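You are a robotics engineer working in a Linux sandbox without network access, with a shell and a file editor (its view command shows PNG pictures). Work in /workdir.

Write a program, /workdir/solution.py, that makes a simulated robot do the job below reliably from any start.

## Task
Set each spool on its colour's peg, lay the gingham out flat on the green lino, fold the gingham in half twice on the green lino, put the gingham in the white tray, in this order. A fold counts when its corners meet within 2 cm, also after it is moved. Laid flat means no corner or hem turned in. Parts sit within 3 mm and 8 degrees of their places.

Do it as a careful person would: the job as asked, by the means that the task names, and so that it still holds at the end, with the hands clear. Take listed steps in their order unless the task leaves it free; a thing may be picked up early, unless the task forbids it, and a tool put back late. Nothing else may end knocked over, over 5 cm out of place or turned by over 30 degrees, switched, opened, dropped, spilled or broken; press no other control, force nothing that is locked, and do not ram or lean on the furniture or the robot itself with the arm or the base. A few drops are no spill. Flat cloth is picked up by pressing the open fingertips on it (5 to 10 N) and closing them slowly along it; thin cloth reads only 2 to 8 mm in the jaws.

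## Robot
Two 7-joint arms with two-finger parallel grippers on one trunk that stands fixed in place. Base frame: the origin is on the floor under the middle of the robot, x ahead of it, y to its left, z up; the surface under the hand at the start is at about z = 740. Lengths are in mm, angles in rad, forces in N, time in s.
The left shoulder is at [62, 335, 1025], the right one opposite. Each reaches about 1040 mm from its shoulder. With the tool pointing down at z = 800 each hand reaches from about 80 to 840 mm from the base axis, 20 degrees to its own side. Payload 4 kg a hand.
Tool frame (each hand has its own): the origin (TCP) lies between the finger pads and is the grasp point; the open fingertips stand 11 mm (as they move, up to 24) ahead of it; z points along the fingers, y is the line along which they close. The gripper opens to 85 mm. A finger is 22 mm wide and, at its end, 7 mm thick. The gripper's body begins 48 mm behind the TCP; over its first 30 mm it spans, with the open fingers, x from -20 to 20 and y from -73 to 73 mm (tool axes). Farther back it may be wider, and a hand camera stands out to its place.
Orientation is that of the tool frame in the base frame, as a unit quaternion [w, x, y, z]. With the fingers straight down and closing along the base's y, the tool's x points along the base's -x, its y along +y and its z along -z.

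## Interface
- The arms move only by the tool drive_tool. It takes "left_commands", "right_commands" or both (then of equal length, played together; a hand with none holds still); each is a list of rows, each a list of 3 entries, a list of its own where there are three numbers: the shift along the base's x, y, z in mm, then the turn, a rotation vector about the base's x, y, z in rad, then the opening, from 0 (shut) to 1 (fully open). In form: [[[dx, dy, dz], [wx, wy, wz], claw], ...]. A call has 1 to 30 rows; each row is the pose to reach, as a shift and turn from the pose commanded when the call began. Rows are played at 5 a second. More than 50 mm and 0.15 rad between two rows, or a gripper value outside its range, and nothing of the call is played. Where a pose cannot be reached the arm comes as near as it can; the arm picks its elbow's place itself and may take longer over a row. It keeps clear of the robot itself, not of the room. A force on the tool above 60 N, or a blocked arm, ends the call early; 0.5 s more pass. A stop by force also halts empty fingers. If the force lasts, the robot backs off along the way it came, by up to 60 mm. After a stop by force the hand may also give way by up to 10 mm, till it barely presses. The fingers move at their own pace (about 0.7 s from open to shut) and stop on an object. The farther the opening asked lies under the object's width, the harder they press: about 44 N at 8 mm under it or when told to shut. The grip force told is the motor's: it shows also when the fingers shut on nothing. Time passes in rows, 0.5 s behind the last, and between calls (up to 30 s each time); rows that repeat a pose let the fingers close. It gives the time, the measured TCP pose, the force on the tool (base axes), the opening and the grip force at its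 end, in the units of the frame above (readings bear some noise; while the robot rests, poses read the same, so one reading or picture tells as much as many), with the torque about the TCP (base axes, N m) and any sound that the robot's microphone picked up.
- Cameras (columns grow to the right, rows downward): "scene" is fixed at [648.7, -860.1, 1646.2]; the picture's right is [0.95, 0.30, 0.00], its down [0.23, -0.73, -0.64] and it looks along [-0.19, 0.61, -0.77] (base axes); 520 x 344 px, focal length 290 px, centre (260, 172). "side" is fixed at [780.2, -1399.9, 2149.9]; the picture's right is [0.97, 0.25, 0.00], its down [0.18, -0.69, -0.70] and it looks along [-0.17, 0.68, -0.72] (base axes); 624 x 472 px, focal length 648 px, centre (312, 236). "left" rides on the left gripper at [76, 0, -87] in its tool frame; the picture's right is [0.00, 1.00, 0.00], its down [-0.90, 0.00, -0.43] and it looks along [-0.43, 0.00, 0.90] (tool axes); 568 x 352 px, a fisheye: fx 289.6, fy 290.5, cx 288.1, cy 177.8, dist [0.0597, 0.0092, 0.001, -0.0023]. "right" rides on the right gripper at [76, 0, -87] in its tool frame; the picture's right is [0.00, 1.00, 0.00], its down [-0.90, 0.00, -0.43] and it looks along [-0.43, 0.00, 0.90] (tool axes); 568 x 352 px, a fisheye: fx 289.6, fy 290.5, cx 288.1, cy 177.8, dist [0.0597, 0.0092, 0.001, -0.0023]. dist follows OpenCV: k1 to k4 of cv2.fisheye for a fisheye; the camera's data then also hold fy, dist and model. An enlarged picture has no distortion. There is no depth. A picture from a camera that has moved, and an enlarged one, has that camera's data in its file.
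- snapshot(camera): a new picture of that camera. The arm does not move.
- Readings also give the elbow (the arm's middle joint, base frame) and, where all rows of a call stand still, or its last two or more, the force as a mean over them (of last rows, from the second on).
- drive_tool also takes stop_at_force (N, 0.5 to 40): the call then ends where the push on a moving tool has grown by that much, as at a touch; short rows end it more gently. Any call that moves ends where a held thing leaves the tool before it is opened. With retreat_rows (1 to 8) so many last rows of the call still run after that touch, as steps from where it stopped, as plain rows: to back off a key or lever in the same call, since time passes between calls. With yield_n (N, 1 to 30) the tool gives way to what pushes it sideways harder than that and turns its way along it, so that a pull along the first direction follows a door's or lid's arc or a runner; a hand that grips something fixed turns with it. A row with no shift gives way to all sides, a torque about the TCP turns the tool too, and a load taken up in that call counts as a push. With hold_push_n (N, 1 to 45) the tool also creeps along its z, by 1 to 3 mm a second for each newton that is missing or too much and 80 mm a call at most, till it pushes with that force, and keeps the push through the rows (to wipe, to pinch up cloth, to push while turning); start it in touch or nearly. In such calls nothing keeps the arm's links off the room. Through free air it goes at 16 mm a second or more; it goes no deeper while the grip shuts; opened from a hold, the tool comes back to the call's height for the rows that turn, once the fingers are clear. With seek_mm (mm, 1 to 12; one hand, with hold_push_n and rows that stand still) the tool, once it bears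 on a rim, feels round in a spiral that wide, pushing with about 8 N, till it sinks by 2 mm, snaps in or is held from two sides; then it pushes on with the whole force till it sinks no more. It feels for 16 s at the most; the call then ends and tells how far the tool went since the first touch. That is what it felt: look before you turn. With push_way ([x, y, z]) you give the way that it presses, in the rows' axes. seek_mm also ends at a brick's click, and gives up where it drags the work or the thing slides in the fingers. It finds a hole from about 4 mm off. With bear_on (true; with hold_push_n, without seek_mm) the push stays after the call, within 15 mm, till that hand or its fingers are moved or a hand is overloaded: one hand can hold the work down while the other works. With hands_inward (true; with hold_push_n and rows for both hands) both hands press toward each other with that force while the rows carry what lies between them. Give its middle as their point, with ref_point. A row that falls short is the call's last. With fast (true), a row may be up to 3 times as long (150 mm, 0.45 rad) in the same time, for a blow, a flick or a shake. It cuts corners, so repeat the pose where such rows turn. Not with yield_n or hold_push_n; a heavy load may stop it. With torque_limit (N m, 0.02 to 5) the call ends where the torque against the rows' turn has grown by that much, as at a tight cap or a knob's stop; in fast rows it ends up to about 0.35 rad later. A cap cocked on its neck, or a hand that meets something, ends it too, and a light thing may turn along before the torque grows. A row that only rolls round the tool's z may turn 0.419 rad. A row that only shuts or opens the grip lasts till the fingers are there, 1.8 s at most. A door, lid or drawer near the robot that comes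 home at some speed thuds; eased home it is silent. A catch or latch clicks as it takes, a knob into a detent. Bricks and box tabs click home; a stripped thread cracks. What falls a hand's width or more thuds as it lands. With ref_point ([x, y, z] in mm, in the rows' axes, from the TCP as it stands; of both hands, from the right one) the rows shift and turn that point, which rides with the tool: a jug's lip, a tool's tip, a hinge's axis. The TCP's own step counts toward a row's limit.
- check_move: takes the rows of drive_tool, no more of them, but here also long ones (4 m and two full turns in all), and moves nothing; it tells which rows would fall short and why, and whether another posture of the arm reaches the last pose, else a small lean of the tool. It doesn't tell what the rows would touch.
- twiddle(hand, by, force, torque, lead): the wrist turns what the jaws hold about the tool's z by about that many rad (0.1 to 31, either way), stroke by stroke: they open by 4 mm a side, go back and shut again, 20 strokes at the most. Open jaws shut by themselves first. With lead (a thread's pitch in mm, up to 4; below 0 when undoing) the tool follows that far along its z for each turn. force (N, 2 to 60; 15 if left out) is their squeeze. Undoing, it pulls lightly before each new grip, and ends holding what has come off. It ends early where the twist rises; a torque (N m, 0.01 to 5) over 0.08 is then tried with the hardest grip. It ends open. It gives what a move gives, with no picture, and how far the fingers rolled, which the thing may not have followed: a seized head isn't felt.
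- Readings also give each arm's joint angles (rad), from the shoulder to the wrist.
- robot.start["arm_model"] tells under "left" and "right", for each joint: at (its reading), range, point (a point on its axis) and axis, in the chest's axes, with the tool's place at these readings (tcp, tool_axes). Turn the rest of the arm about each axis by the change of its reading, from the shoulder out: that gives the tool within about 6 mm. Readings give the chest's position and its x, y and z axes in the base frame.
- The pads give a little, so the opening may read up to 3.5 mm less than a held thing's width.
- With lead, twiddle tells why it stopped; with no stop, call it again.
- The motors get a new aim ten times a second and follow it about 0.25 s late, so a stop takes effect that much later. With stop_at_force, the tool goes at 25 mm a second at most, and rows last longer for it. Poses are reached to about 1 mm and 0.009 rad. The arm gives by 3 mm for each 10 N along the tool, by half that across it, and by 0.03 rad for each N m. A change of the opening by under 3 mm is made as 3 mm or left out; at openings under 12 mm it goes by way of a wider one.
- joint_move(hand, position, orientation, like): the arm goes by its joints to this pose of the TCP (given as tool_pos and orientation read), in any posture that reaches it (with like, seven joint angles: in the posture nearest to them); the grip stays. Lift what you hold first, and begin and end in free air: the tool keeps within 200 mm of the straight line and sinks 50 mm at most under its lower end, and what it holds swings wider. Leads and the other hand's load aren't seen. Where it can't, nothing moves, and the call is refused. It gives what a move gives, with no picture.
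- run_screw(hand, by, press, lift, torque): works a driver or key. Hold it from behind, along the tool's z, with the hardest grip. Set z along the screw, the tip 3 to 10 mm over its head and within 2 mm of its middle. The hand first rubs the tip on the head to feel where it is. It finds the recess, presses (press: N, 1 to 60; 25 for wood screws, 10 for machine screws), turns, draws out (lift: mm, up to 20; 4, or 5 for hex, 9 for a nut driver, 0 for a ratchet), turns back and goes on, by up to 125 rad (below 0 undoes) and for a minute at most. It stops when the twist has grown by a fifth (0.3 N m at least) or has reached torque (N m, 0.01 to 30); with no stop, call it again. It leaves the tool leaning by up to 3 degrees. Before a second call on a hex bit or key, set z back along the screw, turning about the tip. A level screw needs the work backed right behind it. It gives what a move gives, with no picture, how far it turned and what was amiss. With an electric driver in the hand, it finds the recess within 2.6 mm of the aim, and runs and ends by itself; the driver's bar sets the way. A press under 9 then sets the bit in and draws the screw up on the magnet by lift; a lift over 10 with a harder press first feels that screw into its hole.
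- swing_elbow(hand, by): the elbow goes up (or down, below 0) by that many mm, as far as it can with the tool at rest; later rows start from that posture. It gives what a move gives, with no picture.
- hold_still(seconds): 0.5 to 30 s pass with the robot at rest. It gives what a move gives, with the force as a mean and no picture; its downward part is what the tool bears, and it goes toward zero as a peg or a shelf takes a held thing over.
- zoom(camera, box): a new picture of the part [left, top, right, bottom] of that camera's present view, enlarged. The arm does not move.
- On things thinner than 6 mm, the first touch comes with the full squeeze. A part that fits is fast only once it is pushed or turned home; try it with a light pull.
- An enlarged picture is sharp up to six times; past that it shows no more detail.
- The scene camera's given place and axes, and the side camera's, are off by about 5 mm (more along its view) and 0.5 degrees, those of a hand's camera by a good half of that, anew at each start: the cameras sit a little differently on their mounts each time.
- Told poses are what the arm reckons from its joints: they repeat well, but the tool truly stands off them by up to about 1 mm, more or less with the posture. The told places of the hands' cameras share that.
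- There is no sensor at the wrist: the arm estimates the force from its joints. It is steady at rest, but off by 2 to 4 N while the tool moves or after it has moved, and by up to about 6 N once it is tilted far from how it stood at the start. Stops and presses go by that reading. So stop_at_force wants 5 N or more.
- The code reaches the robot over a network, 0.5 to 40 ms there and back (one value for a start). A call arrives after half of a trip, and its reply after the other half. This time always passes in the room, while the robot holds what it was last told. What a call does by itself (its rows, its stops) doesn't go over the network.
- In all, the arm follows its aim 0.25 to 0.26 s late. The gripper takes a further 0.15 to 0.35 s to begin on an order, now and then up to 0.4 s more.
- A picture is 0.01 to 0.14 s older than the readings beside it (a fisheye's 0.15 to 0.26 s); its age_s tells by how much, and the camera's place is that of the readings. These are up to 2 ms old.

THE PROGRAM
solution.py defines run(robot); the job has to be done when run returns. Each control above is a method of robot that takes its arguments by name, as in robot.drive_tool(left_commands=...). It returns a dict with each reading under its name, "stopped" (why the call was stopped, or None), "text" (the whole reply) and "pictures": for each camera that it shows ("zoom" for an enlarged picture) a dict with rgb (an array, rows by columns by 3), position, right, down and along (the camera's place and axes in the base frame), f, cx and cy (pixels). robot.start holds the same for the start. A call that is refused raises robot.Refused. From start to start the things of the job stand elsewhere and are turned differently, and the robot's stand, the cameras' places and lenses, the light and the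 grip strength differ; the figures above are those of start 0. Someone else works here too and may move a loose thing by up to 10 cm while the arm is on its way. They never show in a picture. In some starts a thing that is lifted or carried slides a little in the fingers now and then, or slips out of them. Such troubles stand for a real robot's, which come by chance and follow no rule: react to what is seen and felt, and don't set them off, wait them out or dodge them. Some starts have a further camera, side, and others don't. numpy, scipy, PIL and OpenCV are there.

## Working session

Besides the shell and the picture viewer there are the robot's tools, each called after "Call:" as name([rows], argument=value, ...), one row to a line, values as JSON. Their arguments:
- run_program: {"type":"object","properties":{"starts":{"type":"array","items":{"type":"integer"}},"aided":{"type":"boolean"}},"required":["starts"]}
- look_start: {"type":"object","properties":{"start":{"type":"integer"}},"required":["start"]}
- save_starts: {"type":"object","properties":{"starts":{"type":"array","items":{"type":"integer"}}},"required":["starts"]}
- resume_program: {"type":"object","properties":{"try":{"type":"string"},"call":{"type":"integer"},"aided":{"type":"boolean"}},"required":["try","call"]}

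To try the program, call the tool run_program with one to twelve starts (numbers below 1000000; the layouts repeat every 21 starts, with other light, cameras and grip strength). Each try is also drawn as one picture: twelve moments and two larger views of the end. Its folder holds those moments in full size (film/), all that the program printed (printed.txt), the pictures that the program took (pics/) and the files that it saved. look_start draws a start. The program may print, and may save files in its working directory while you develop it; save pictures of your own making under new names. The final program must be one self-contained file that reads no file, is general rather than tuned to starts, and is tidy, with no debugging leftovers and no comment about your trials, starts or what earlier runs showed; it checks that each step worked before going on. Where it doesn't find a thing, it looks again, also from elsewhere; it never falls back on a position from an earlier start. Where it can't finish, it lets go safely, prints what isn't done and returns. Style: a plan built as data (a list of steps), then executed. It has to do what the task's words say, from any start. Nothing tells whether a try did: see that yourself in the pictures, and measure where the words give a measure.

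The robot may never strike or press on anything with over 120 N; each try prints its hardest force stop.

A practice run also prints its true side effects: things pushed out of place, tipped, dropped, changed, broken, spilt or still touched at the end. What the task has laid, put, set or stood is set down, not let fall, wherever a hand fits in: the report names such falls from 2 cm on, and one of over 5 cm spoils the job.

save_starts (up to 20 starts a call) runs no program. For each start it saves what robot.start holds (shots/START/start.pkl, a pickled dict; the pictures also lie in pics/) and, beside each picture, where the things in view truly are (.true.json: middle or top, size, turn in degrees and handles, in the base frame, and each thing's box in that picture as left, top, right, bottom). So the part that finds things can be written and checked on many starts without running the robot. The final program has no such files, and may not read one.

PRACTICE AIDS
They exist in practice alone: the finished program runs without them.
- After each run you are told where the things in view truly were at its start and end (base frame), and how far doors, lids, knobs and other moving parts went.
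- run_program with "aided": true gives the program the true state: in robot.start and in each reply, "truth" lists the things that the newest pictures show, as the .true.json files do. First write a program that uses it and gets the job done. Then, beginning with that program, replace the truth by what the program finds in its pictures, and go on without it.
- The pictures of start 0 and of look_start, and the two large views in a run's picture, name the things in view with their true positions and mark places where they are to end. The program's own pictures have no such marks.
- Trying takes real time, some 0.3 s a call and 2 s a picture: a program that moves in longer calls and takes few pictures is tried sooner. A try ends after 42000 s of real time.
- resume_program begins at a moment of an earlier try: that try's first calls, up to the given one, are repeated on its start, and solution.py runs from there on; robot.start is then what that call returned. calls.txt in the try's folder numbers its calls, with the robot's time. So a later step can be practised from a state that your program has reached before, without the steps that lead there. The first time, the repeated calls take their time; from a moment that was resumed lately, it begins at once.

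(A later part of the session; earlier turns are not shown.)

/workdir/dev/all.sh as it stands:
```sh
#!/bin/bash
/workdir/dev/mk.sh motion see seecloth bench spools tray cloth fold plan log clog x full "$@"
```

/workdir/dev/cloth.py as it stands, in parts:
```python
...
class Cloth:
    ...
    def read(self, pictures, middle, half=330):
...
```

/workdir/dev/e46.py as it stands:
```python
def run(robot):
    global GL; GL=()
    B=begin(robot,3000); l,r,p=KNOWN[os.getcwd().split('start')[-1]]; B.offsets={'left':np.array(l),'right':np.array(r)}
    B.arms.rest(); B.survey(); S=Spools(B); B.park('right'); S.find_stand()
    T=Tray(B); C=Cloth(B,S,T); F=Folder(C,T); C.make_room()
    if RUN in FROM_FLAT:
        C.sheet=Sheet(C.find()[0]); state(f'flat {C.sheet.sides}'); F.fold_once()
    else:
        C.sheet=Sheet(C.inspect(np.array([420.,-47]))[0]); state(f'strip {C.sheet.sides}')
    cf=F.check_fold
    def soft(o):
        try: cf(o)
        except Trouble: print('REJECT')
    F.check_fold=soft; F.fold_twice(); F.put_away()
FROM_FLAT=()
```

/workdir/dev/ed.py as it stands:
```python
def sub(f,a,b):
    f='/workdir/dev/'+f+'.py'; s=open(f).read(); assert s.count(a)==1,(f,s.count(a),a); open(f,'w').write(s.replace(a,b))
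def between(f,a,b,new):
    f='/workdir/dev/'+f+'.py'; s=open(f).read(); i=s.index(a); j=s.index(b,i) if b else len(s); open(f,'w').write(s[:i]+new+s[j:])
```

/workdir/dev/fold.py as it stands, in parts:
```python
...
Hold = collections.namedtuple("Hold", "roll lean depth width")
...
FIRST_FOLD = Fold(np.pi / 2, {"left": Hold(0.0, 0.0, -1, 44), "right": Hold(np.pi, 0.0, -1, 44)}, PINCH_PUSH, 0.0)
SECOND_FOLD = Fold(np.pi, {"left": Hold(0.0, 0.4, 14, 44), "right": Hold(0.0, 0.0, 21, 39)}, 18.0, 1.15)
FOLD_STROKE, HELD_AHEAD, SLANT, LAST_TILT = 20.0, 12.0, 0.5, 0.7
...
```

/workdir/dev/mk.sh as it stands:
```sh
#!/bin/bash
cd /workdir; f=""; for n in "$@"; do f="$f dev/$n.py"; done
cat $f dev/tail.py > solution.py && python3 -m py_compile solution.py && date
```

```bash
cd /workdir && python3 - <<'E'
exec(open('dev/ed.py').read())
sub('fold','Hold(0.0, 0.0, 21, 39)}, 18.0, 1.15)','Hold(0.0, 0.0, 20, 36)}, 15.0, 1.15)')
E
sed -i 's/^FROM_FLAT=.*/FROM_FLAT=(169,)/' dev/e46.py && dev/all.sh e46; for d in runs/105_start*; do echo $d $(grep -a "==" $d/log.txt | sed 's/\[[0-9]* t\([0-9]*\)\] == \(....\).*/\1\2/' | tr '\n' ' '); done; cat dev/r.sh
```

```text
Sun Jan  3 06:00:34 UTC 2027
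runs/105_start136 0look 50set 266make 320lay 622fold 658fold 754lay 908fold 943fold 1034lay
runs/105_start137 0look 52set 308make 360lay 1266fold 1300fold 1385lay
runs/105_start138 0look 51set 230make 283lay
runs/105_start139 0look 51set 308make 332lay 620fold 652fold 720lay 1018fold 1050fold 1141lay 1259fold 1289fold 1347put 1395lay
runs/105_start140 0look 48set 336make 361lay 550fold 585fold 652lay 801fold 837fold 927lay 1042fold 1077fold 1142lay
runs/105_start141 0look 49set 186make 210lay 484fold 517fold 581lay
runs/105_start142 0look 51set 311make 336lay 802fold 837fold 901lay
runs/105_start143 0look 51set 287make 336lay 947fold 980fold 1046put 1164lay
runs/105_start144 0look 52set 213make 237lay 430fold 464fold 514put 552see 558take
runs/105_start145 0look 50set 192make 217lay 456fold 497lay
runs/105_start146 0look 49set 361make 413lay 659fold 691fold 788lay 1218fold 1250fold 1305put 1346see 1352take
runs/105_start147 0look 50set 232set 237make 290lay
#!/bin/bash
# short logs and pictures of runs
cd /workdir; date; F=""
for r in "$@"; do echo "-- $r"; grep -E "strip|hem|pinched|hang|FOLD|TRAY|Trouble|could|Error|NOT OK" runs/${r}_start*/log.txt | cut -c1-190 | head -14
F="$F $(ls runs/${r}_start*/[vpt][0-9]*.jpg | awk -F/ '{print substr($3,2) " " $0}' | sort | cut -d' ' -f2 | head -${M:-12})"; done
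python3 - $F <<'P'
import cv2,numpy as np,sys
import os; T=[]; S=int(os.environ.get("S",240))
for f in sys.argv[1:]:
    i=cv2.imread(f)
    if '/v' in f: i=i[170:-170,170:-170]
    for k in range(round(i.shape[1]/i.shape[0])): T.append(cv2.resize(i[:,k*i.shape[0]:(k+1)*i.shape[0]],(S,S),interpolation=cv2.INTER_AREA))
import os; n=int(os.environ.get("N",8)); T+=[T[0]*0]*(-len(T)%n); cv2.imwrite('view/m.png',np.vstack([np.hstack(T[i:i+n]) for i in range(0,len(T),n)]))
P
```

Call:
resume_program(try="034_start8", call=110, aided=true)

```text
start 8: the program ran to its end; ended at 437 s after 105 calls; force stops 0; side effects: none; picture: runs/169_start8/film.png
truly, at the start (base frame, mm): red linen spool middle [493.0, 207.0, 769.0], turned -90.0 degrees; green linen spool middle [641.0, 231.0, 769.0], turned -14.0 degrees; blue linen spool middle [373.0, 207.0, 769.0], turned -90.0 degrees; yellow linen spool middle [433.0, 207.0, 769.0], turned -90.0 degrees; black linen spool middle [553.0, 207.0, 769.0], turned -90.0 degrees; gingham middle [778.0, 235.0, 759.0], its own corners [[781.0, 200.0, 742.0], [794.0, 108.0, 756.0], [798.0, 100.0, 763.0], [672.0, 289.0, 741.0]], 27% lying open; green lino top [590.0, -85.0, 740.0], turned -90.0 degrees; fabric tray top [476.0, -430.0, 744.0], turned -73.0 degrees; thread stand middle [493.0, 295.0, 772.0], turned -90.0 degrees; thread board middle [493.0, 255.0, 744.0], turned -90.0 degrees; white tray middle [476.0, -430.0, 755.0], turned -73.0 degrees; yellow painting t-shirt middle [766.0, -410.0, 775.0], its own corners (two of the hem, then the upper outer ends) [[847.0, -415.0, 742.0], [771.0, -433.0, 741.0], [750.0, -312.0, 741.0], [827.0, -483.0, 743.0]], the middle of its top edge [674.0,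 -357.0, 742.0], 17% lying open
truly, at the end (base frame, mm): red linen spool middle [493.0, 207.0, 769.0], turned -90.0 degrees; green linen spool middle [672.0, 236.0, 754.0], turned -90.0 degrees; blue linen spool middle [373.0, 207.0, 769.0], turned -90.0 degrees; yellow linen spool middle [433.0, 207.0, 769.0], turned -90.0 degrees; black linen spool middle [553.0, 207.0, 769.0], turned -90.0 degrees; gingham middle [446.0, -403.0, 755.0], its own corners [[425.0, -287.0, 761.0], [398.0, -316.0, 741.0], [527.0, -310.0, 745.0], [508.0, -343.0, 749.0]], 30% lying open; green lino top [590.0, -85.0, 740.0], turned -90.0 degrees; fabric tray top [476.0, -430.0, 744.0], turned -73.0 degrees; white tray middle [476.0, -430.0, 755.0], turned -73.0 degrees; thread stand middle [493.0, 295.0, 772.0], turned -90.0 degrees; thread board middle [493.0, 255.0, 744.0], turned -90.0 degrees; wing nut middle [627.0, -620.0, 751.0], turned -10.0 degrees; black collar middle [595.0, -665.0, 746.0], turned -90.0 degrees; yellow painting t-shirt middle [766.0, -410.0, 775.0], its own corners (two of the hem, then the upper outer ends) [[847.0, -415.0, 742.0], [771.0, -433.0, 741.0], [750.0, -312.0, 741.0], [827.0, -483.0, 743.0]], the middle of its top edge [674.0, -357.0, 742.0], 17% lying open; wing nut middle [692.0, -620.0, 751.0], turned 7.0 degrees
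EXC
```

```bash
cd /workdir && cut -c1-260 runs/169_start8/log.txt | tail -50; S=300 N=5 M=15 dev/r.sh 169 >/dev/null
```

```text
[25 t278] place [510. -47.] (np.float64(-269.0), np.float64(173.0)) 310.0 780.0
[29 t286] tray [ 478.3 -429.5] -73.57378122327819 {'name': 'white tray', 'centre': [476.0, -430.0, 755.0], 'size': [260.0, 260.0, 30.0], 'yaw': -73.0, 'tilt': 0, 'foot_top_z': [740.0, 770.0]}
[34 t293] see [([330, 135], 0.83, 3), ([701, 127], 0.82, 3), ([701, -228], 0.82, 3), ([329, -221], 0.76, 1)] 0.98
[34 t293] flat [379.  355.5 372.7 352.3] [[333, 134, 741], [330, -222, 743], [699, -229, 741], [699, 125, 746]] 0.98
  middle off -3.7 0.162
  middle off 2.2 0.159
[46 t318] pinched l[519, 119, 790] w2.4 r[513, -214, 790] w2.4 [[351, 134, 741], [343, -222, 743], [684, -231, 741], [686, 124, 746]] 0.91
[48 t323] hang ('u', [-3, -10, 6, 8], 'v', [-177, 172, 176, -171]) l[694, 121, 964] w2.4 r[696, -214, 966] w2.4 [[705, 125, 766], [698, -224, 767], [714, -228, 767], [716, 119, 771]] 0.1
[49 t327] laid [5, 10, 352, 355, 359, 362] ('u', [-3, -1, 3, 1], 'v', [-182, 177, 180, -175]) l[359, 120, 772] w2.4 r[360, -214, 773] w2.4 [[528, 131, 742], [530, -228, 741], [534, -231, 742], [532, 124, 748]] 0.49
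[53 t332] left [5, 10, 351, 355, 358, 362] [[508, 131, 742], [512, -227, 741], [515, -231, 742], [513, 124, 747]] 0.5
[58 t338] see [([322, 125], 0.82, 186), ([517, -230], 0.81, 2), ([325, -224], 0.8, 187), ([515, 133], 0.47, 7)] 0.5
[58 t338] FOLD deeper [2.8 5.2] broader [-5.8  8.6] flaw 8.0 miss [5, 10, 351, 355, 358, 362] [[508, 131, 742], [512, -227, 741], [515, -231, 742], [513, 124, 747]] 0.5
  middle off 1.3 0.146
  middle off 1.9 0.155
[71 t361]   NOT OK {'left': (array([347., -54., 796.]), 3.15, array([ 0.4, -0. ]), array([345., -51., 788.]), 3.14, [-1.569, -0.794, -2.45, 1.944, -0.337, 0.358, -0.787]), 'right': (array([492., -48., 794.]), 3.15, array([0., 0.]), array([489., -51., 785.]), 3
[71 t361] pinched l[345, -51, 788] w2.0 r[489, -51, 785] w2.0 [[499, 110, 742], [512, -218, 741], [520, -210, 741], [505, 97, 748]] 0.45
[73 t368] hang ('u', [20, -48, -4, 32], 'v', [-50, -82, 92, 41]) l[647, 95, 947] w2.0 r[716, -31, 948] w2.0 [[685, 83, 741], [610, 78, 741], [732, -53, 776], [739, 9, 792]] 0.12
[74 t376] laid [62, 88, 120, 130, 172, 192] ('u', [54, -27, -11, -16], 'v', [-56, -88, 103, 41]) l[368, -57, 770] w2.0 r[437, -185, 770] w2.0 [[581, 33, 741], [494, 22, 741], [600, -138, 741], [566, -86, 746]] 0.32
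[76 t378] left [62, 89, 121, 130, 173, 192] l[349, -67, 832] w20.0 r[419, -195, 833] w20.0 [[582, 34, 741], [494, 22, 741], [600, -138, 741], [567, -86, 746]] 0.33
[77 t380]   NOT OK {'left': (array([ 349.,  -67., 1000.]), 1.92, array([0., 0.]), array([348., -67., 946.]), 1.92, [-2.019, -0.408, -3.081, 1.751, -2.77, -0.82, 3.058])} None ['left hand out of reach, approached as far as the arm can: row 5 (row 5: joint 3, 7 
[79 t383]   NOT OK {'left': (array([ 348.,  -67., 1000.]), 1.93, array([0., 0.]), array([346., -67., 968.]), 1.93, [-2.0, -0.379, -3.072, 1.724, -2.766, -0.871, 3.051])} None ['left hand out of reach, approached as far as the arm can: row 1 (row 1: joint 3, 7 
[84 t404] FOLD deeper [62.7 24.8] broader [11.8 87.6] flaw 49.2 miss [62, 89, 121, 130, 173, 192] l[400, 480, 1070] w20.0 [[582, 34, 741], [494, 22, 741], [600, -138, 741], [567, -86, 746]] 0.33
REJECT
[90 t412] FOLD deeper [62.3 24.5] broader [11.7 87.8] flaw 49.0 miss [62, 89, 121, 130, 173, 192] l[400, 480, 1070] w20.0 [[582, 34, 741], [494, 22, 741], [600, -138, 741], [567, -86, 746]] 0.33
REJECT
[90 t412] TRAY over 380 l[400, 480, 1070] w20.0 [[582, 34, 741], [494, 22, 741], [600, -138, 741], [567, -86, 746]] 0.33
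[95 t422] pinched l[400, 480, 1070] w20.0 r[411, -114, 791] w2.0 [[582, 34, 741], [494, 22, 741], [601, -137, 741], [567, -85, 746]] 0.31
[96 t422] hitched [62, 89, 120, 130, 172, 192] l[400, 480, 1070] w20.0 r[411, -114, 791] w2.0 [[582, 34, 741], [494, 22, 741], [601, -137, 741], [567, -85, 746]] 0.31
[105 t437] FOLD deeper [73.1 69.3] broader [-14.7  13.3] flaw 44.7 miss [38, 44, 101, 106, 114, 129] l[400, 480, 1070] w20.0 [[425, -287, 761], [398, -316, 741], [527, -310, 745], [508, -343, 749]] 0.3
REJECT
[105 t437] TRAY over 33 l[400, 480, 1070] w20.0 [[425, -287, 761], [398, -316, 741], [527, -310, 745], [508, -343, 749]] 0.3
Traceback (most recent call last):
  File "solution.py", line 1861, in run
    try: _run(robot)
         ~~~~^^^^^^^
  File "solution.py", line 1852, in run
    F.check_fold=soft; F.fold_twice(); F.put_away()
                                       ~~~~~~~~~~^^
  File "solution.py", line 1695, in put_away
    near = self.tow()
  File "solution.py", line 1672, in tow
    raise Trouble("the gingham lies askew on the tray")
<run_path>.Trouble: the gingham lies askew on the tray
```

View /workdir/view/m.png

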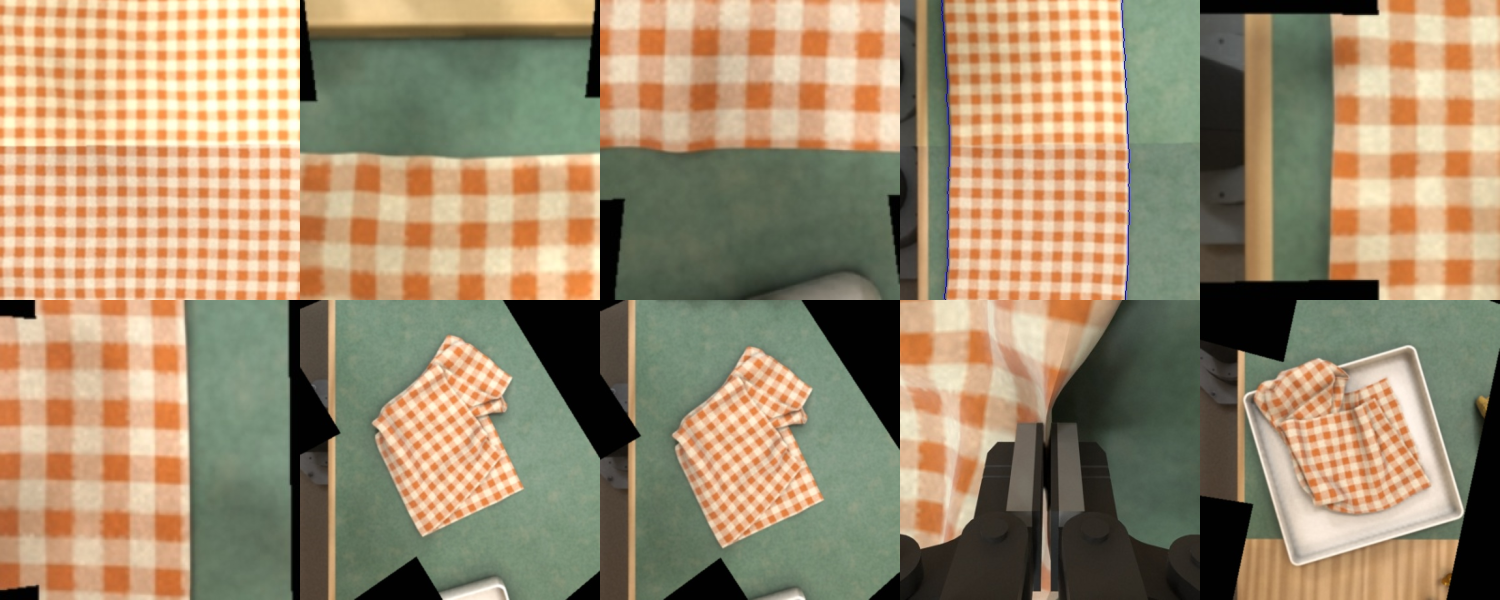

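```bash
cd /workdir && sed -n '165,190p' runs/169_start8/calls.txt | cut -c1-330; grep -a "NOT OK" runs/169_start8/log.txt | head -1 | cut -c200-900; grep -a "pinched\|NOT OK" runs/16[5-8]_start8/log.txt | cut -c1-330
```

```text
165 336.4 s hold_still
166 336.5 s zoom
167 337.5 s hold_still
168 337.5 s zoom
169 341.4 s drive_tool
170 346.7 s joint_move
171 350.4 s drive_tool
172 351.8 s drive_tool
173 352.8 s hold_still
174 352.8 s zoom
175 353.8 s hold_still
176 353.8 s zoom
177 356.2 s drive_tool
178 358.0 s drive_tool
179 360.7 s drive_tool
180 361.4 s drive_tool
181 367.0 s drive_tool
182 368.5 s hold_still
183 375.7 s drive_tool
184 376.7 s drive_tool
185 378.4 s drive_tool
186 380.4 s drive_tool
187 382.4 s drive_tool
188 383.3 s drive_tool
189 393.9 s joint_move
190 398.9 s joint_move
, 794.]), 3.15, array([0., 0.]), array([489., -51., 785.]), 3.15, [0.389, 0.812, -0.302, 1.595, 0.304, 0.782, -0.808])} None []
runs/165_start8/log.txt:[19 t362]   NOT OK {'left': (array([341., -56., 796.]), 3.15, array([ 0.4, -0. ]), array([340., -52., 788.]), 3.15, [0.935, 0.724, -0.346, 1.957, 1.14, 0.668, -2.178]), 'right': (array([488., -49., 794.]), 3.15, array([0., 0.]), array([486., -51., 786.]), 3.15, [0.457, 0.792, -0.194, 1.604, 0.197, 0.771, 
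runs/165_start8/log.txt:[19 t362] pinched l[340, -52, 788] w3.2 r[486, -51, 786] w2.4 [[500, 123, 742], [504, -222, 741], [515, -212, 741], [507, 106, 748]] 0.47
runs/166_start8/log.txt:[19 t359]   NOT OK {'left': (array([342., -56., 796.]), 3.15, array([ 0.4, -0. ]), array([340., -51., 787.]), 3.15, [0.934, 0.728, -0.351, 1.957, 1.143, 0.675, -2.178]), 'right': (array([485., -52., 794.]), 3.15, array([0., 0.]), array([482., -54., 786.]), 3.15, [0.447, 0.785, -0.208, 1.627, 0.213, 0.754,
runs/166_start8/log.txt:[19 t359] pinched l[340, -51, 787] w3.2 r[482, -54, 786] w3.2 [[505, 109, 741], [510, -213, 741], [514, -213, 742], [505, 102, 749]] 0.44
runs/167_start8/log.txt:[19 t363]   NOT OK {'left': (array([341., -55., 796.]), 3.15, array([ 0.4, -0. ]), array([339., -51., 786.]), 3.15, [0.929, 0.726, -0.351, 1.96, 1.143, 0.665, -2.176]), 'right': (array([490., -49., 794.]), 3.15, array([0., 0.]), array([488., -51., 786.]), 3.15, [0.396, 0.808, -0.295, 1.597, 0.298, 0.784, 
runs/167_start8/log.txt:[19 t363] pinched l[339, -51, 786] w4.4 r[488, -51, 786] w3.2 [[500, 112, 742], [512, -210, 741], [515, -212, 742], [500, 104, 749]] 0.45
runs/168_start8/log.txt:[47 t408]   NOT OK {'left': (array([342., -58., 796.]), 3.15, array([ 0.4, -0. ]), array([340., -52., 785.]), 3.15, [0.96, 0.726, -0.309, 1.948, 1.107, 0.653, -2.15]), 'right': (array([487., -49., 794.]), 3.14, array([0., 0.]), array([484., -52., 783.]), 3.14, [0.456, 0.791, -0.195, 1.62, 0.201, 0.749, -0
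runs/168_start8/log.txt:[47 t408] pinched l[340, -52, 785] w4.4 r[484, -52, 783] w3.2 [[510, 111, 742], [513, -211, 741], [518, -211, 742], [512, 104, 749]] 0.46
runs/168_start8/log.txt:[70 t456] pinched l[400, 480, 1070] w20.0 r[417, -118, 791] w6.0 [[613, -109, 743], [611, -111, 741], [602, -138, 741], [601, -128, 751]] 0.26
```

```bash
cd /workdir && for r in 150 151 152 153 164 166 167 168; do echo "-- $r"; grep -a -E "^\{|pinched|hang|laid" runs/${r}_start8/log.txt | head -4 | sed 's/l\[[^]]*\] //; s/r\[[^]]*\] //' | cut -c1-200; done
```

```text
-- 150
{'w': 33, 'd': 39, 'dy': 0, 'tilt': 1.1, 'stop': 0}
[19 t362] pinched w4.0 w3.2 [[494, 108, 742], [517, -206, 741], [520, -207, 742], [494, 101, 749]] 0.43
[22 t369] hang w3.6 w3.2 [[747, -38, 786], [730, -62, 775], [725, -65, 775], [758, -26, 800]] 0.07
[23 t374] laid [10, 11, 16, 19, 25, 26] w4.0 w3.2 [[584, -139, 746], [597, -148, 744], [591, -156, 741], [575, -140, 753]] 0.26
-- 151
{'w': 33, 'd': 22, 'dy': 0, 'tilt': 0.85, 'stop': 0}
[19 t362] pinched w3.2 w3.2 [[510, 109, 741], [513, -209, 741], [517, -210, 742], [511, 102, 749]] 0.45
[22 t368] hang ('u', [14, -7, -23, 16], 'v', [2, 2, 4, -8]) w3.2 w3.2 [[754, -38, 772], [735, -48, 770], [722, -57, 771], [751, -28, 782]] 0.07
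[23 t373] laid [6, 9, 10, 11, 13, 16] ('u', [6, 0, -6, 0], 'v', [2, -1, 5, -5]) w3.2 w3.6 [[599, -135, 745], [593, -135, 743], [590, -143, 741], [591, -131, 752]] 0.26
-- 152
{'w': 32, 'd': 15, 'dy': 0, 'tilt': 0.85, 'stop': 0}
[19 t359] pinched w3.2 w2.0 [[502, 119, 742], [503, -221, 741], [514, -210, 741], [507, 104, 748]] 0.46
[22 t365] hang ('u', [32, -54, -12, 35], 'v', [-80, -46, 67, 60]) w3.2 w2.0 [[687, 98, 741], [628, 27, 741], [719, -52, 770], [757, -24, 783]] 0.11
[23 t370] laid [13, 90, 106, 116, 143, 154] ('u', [56, -30, -13, -13], 'v', [-71, -49, 66, 55]) w3.2 w2.0 [[585, 21, 755], [520, -39, 741], [590, -132, 741], [585, -122, 748]] 0.3
-- 153
{'w': 32, 'd': 28, 'dy': 2, 'tilt': 0.85, 'stop': 0}
[19 t358] pinched w3.2 w2.0 [[493, 122, 741], [500, -225, 741], [510, -214, 741], [500, 103, 748]] 0.46
[22 t364] hang ('u', [23, -55, -4, 36], 'v', [-94, -36, 70, 60]) w3.2 w2.0 [[678, 107, 741], [637, 18, 741], [733, -50, 769], [763, -22, 781]] 0.1
[23 t368] laid [12, 83, 101, 111, 166, 177] ('u', [30, -21, -5, -5], 'v', [-99, -37, 73, 63]) w3.2 w2.0 [[542, 28, 760], [527, -51, 741], [594, -140, 741], [589, -131, 748]] 0.28
-- 164
[47 t408] pinched w3.6 w3.2 [[498, 110, 742], [511, -213, 741], [514, -213, 742], [498, 102, 749]] 0.45
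[49 t415] hang ('u', [2, -12, -15, 24], 'v', [-4, 2, 8, -6]) w3.2 w3.2 [[746, -37, 768], [737, -49, 771], [737, -56, 775], [765, -25, 787]] 0.07
[51 t419] laid [9, 12, 15, 16, 18, 24] ('u', [11, 3, -9, -5], 'v', [-5, -1, 8, -2]) w3.2 w3.2 [[610, -121, 744], [605, -128, 743], [599, -142, 741], [598, -131, 752]] 0.27
-- 166
{'w': 36, 'd': 22, 'dy': 1.5, 'tilt': 1.1, 'stop': 0}
[19 t359] pinched w3.2 w3.2 [[505, 109, 741], [510, -213, 741], [514, -213, 742], [505, 102, 749]] 0.44
[22 t366] hang ('u', [2, -10, -18, 27], 'v', [-1, 1, 6, -6]) w3.2 w3.2 [[734, -48, 775], [725, -56, 774], [720, -64, 776], [754, -32, 789]] 0.07
[23 t371] laid [2, 11, 12, 13, 14, 17] ('u', [5, 4, -7, -2], 'v', [-1, 0, 7, -6]) w3.2 w3.6 [[596, -136, 745], [595, -137, 743], [589, -148, 741], [587, -135, 752]] 0.26
-- 167
{'w': 36, 'd': 17, 'dy': -1.5, 'tilt': 1.25, 'stop': 0}
[19 t363] pinched w4.4 w3.2 [[500, 112, 742], [512, -210, 741], [515, -212, 742], [500, 104, 749]] 0.45
[22 t370] hang ('u', [3, -10, -22, 28], 'v', [-2, 1, 2, -1]) w4.0 w3.2 [[737, -41, 774], [727, -50, 775], [717, -57, 777], [759, -30, 794]] 0.07
[23 t375] laid [7, 7, 12, 12, 13, 16] ('u', [8, 2, -3, -7], 'v', [-3, 0, 4, -1]) w4.0 w2.8 [[600, -124, 745], [596, -129, 743], [594, -135, 741], [588, -133, 751]] 0.26
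-- 168
[47 t408] pinched w4.4 w3.2 [[510, 111, 742], [513, -211, 741], [518, -211, 742], [512, 104, 749]] 0.46
[49 t415] hang ('u', [4, -11, -21, 29], 'v', [-6, -4, 10, 0]) w4.0 w3.2 [[748, -28, 766], [736, -37, 767], [734, -54, 775], [773, -22, 789]] 0.08
[50 t419] laid [3, 15, 21, 23, 29, 31] ('u', [11, 9, -13, -7], 'v', [-8, -7, 12, 3]) w4.0 w3.6 [[611, -110, 743], [610, -112, 741], [600, -139, 741], [600, -128, 751]] 0.27
[70 t456] pinched w20.0 w6.0 [[613, -109, 743], [611, -111, 741], [602, -138, 741], [601, -128, 751]] 0.26
```

```bash
cd /workdir && for d in runs/105_start*; do awk '/== fold it in half again/{p=1} /== (lay|put)/{p=0} p' $d/log.txt | grep -a -E "hang|FOLD" | sed 's/l\[[^]]*\] //; s/r\[[^]]*\] //' | cut -c1-170 | sed "s/^/${d: -3} /"; done | head -40
```

```text
136 [383 t724] hang w2.4 w4.4 [[248, 83, 742], [282, 88, 741], [244, 190, 784], [228, 188, 782]] 0.1
136 [393 t742] FOLD deeper [41.4 19.5] broader [-1.9 40. ] flaw 38.1 miss [19, 66, 108, 121, 166, 182] [[312, 26, 741], [351, 79, 741], [369, 199, 744], [354, 187, 742]] 0.3
136 [534 t1005] hang w3.6 w3.6 [[243, 173, 762], [230, 199, 794], [225, 206, 800], [258, 199, 804]] 0.07
136 [544 t1022] FOLD deeper [-0.1 29.5] broader [-3.5 16.5] flaw 30.6 miss [6, 22, 23, 40, 45, 53] [[343, 173, 741], [373, 199, 741], [375, 205, 742], [393, 190, 741]] 0.27
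137 [692 t1356] hang w2.7 w10.1 [[746, -62, 741], [701, -8, 741], [740, -126, 778], [758, -139, 799]] 0.1
137 [702 t1373] FOLD deeper [-1.5 95.4] broader [-3.  58.1] flaw 95.2 miss [15, 75, 119, 120, 129, 135] [[672, -48, 750], [600, -29, 741], [594, -158, 745], [605, -148, 748]]
139 [385 t691] hang w3.6 w3.2 [[685, -73, 773], [639, -95, 811], [646, -87, 784], [682, -93, 786]] 0.06
139 [395 t709] FOLD deeper [-0.2 17. ] broader [-1.   8.2] flaw 18.4 miss [5, 26, 27, 43, 45, 69] [[567, -66, 741], [509, -104, 741], [547, -84, 741], [551, -87, 741]] 0.27
139 [598 t1112] hang w2.5 w1.4 [[647, -89, 803], [674, -49, 771], [624, 83, 741], [620, 56, 741]] 0.11
139 [608 t1129] FOLD deeper [59.6 -2.8] broader [71.6 83.2] flaw 69.9 miss [62, 64, 128, 148, 173, 205] [[524, -89, 741], [566, -43, 741], [604, 100, 741], [542, 83, 741]] 0.
139 [715 t1329] hang w3.2 w1.4 [[674, -39, 784], [676, -52, 777], [669, -71, 779], [653, -46, 783]] 0.07
139 [725 t1347] FOLD deeper [-6.1 11.6] broader [-1.8  7.3] flaw 12.2 miss [14, 21, 25, 25, 28, 33] [[566, -25, 745], [570, -38, 742], [564, -58, 741], [545, -38, 741]] 0.27
140 [362 t620] hang w2.3 w2.0 [[553, 61, 741], [599, 187, 780], [631, 184, 777], [677, 73, 741]] 0.12
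140 [372 t640] FOLD deeper [72.  20.2] broader [-5.9 44.7] flaw 73.6 miss [14, 95, 118, 119, 120, 128] [[462, 71, 741], [490, 186, 742], [504, 183, 741], [557, 77, 742]] 0.3
140 [506 t897] hang w2.6 w3.3 [[645, 102, 741], [642, 185, 790], [609, 189, 780], [619, 99, 741]] 0.09
140 [516 t916] FOLD deeper [-2.1 25.9] broader [-4.5 54.5] flaw 31.1 miss [8, 40, 96, 102, 125, 132] [[548, 67, 741], [504, 184, 745], [501, 190, 741], [514, 89, 741]] 0.29
140 [613 t1112] hang w2.3 w2.0 [[583, 98, 741], [615, 182, 779], [628, 186, 777], [656, -2, 741]] 0.11
140 [623 t1130] FOLD deeper [14.4 49.2] broader [ 2.1 82. ] flaw 37.4 miss [15, 78, 98, 104, 176, 181] [[533, 86, 741], [504, 180, 743], [516, 189, 741], [559, 13, 743]] 0.33
141 [315 t551] hang w1.6 w2.0 [[728, -28, 777], [709, -27, 778], [617, 132, 746], [712, 72, 741]] 0.13
141 [325 t568] FOLD deeper [59.7  1.7] broader [140.7  37.8] flaw 110.3 miss [6, 117, 173, 178, 213, 214] [[591, -41, 742], [586, -37, 741], [566, 135, 741], [682, 153, 741]]
142 [485 t870] hang w5.0 w4.0 [[708, 30, 773], [700, 22, 784], [723, -9, 785], [706, 15, 787]] 0.06
142 [495 t888] FOLD deeper [ 9.8 12.1] broader [-2.  28.4] flaw 21.6 miss [7, 17, 20, 23, 28, 35] [[598, 24, 742], [580, 16, 741], [589, -10, 746], [586, 12, 741]] 0.28
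143 [550 t1028] hang w5.2 w3.1 [[218, -140, 783], [211, -142, 777], [212, -153, 794], [246, -135, 786]] 0.06
143 [560 t1046] FOLD deeper [11.1  4.5] broader [-0.   5.6] flaw 13.7 miss [8, 9, 15, 16, 18, 19] [[350, -143, 749], [344, -143, 754], [360, -153, 754], [353, -142, 741]] 0.2
144 [286 t496] hang w4.4 w2.4 [[750, -95, 788], [746, -82, 783], [714, -93, 776], [709, -97, 789]] 0.06
144 [296 t514] FOLD deeper [7.5 9.5] broader [-1.9  6.4] flaw 10.9 miss [10, 11, 15, 18, 23, 30] [[611, -92, 751], [615, -83, 749], [608, -94, 741], [591, -99, 741]] 0.26
146 [428 t757] hang w3.3 w3.6 [[764, -45, 791], [766, -27, 777], [792, -27, 778], [800, -31, 791]] 0.06
146 [438 t776] FOLD deeper [6.8 8.8] broader [ 5.2 10.3] flaw 15.2 miss [8, 8, 10, 22, 28, 30] [[640, -41, 743], [660, -21, 741], [666, -26, 742], [657, -27, 746]] 0.27
146 [696 t1288] hang w4.5 w4.8 [[774, -29, 775], [760, -33, 796], [793, -35, 784], [789, -25, 778]] 0.06
146 [706 t1305] FOLD deeper [3.7 4.6] broader [1.6 3.3] flaw 6.5 miss [3, 7, 8, 20, 20, 22] [[658, -32, 742], [640, -40, 741], [658, -37, 748], [660, -32, 744]] 0.26
```

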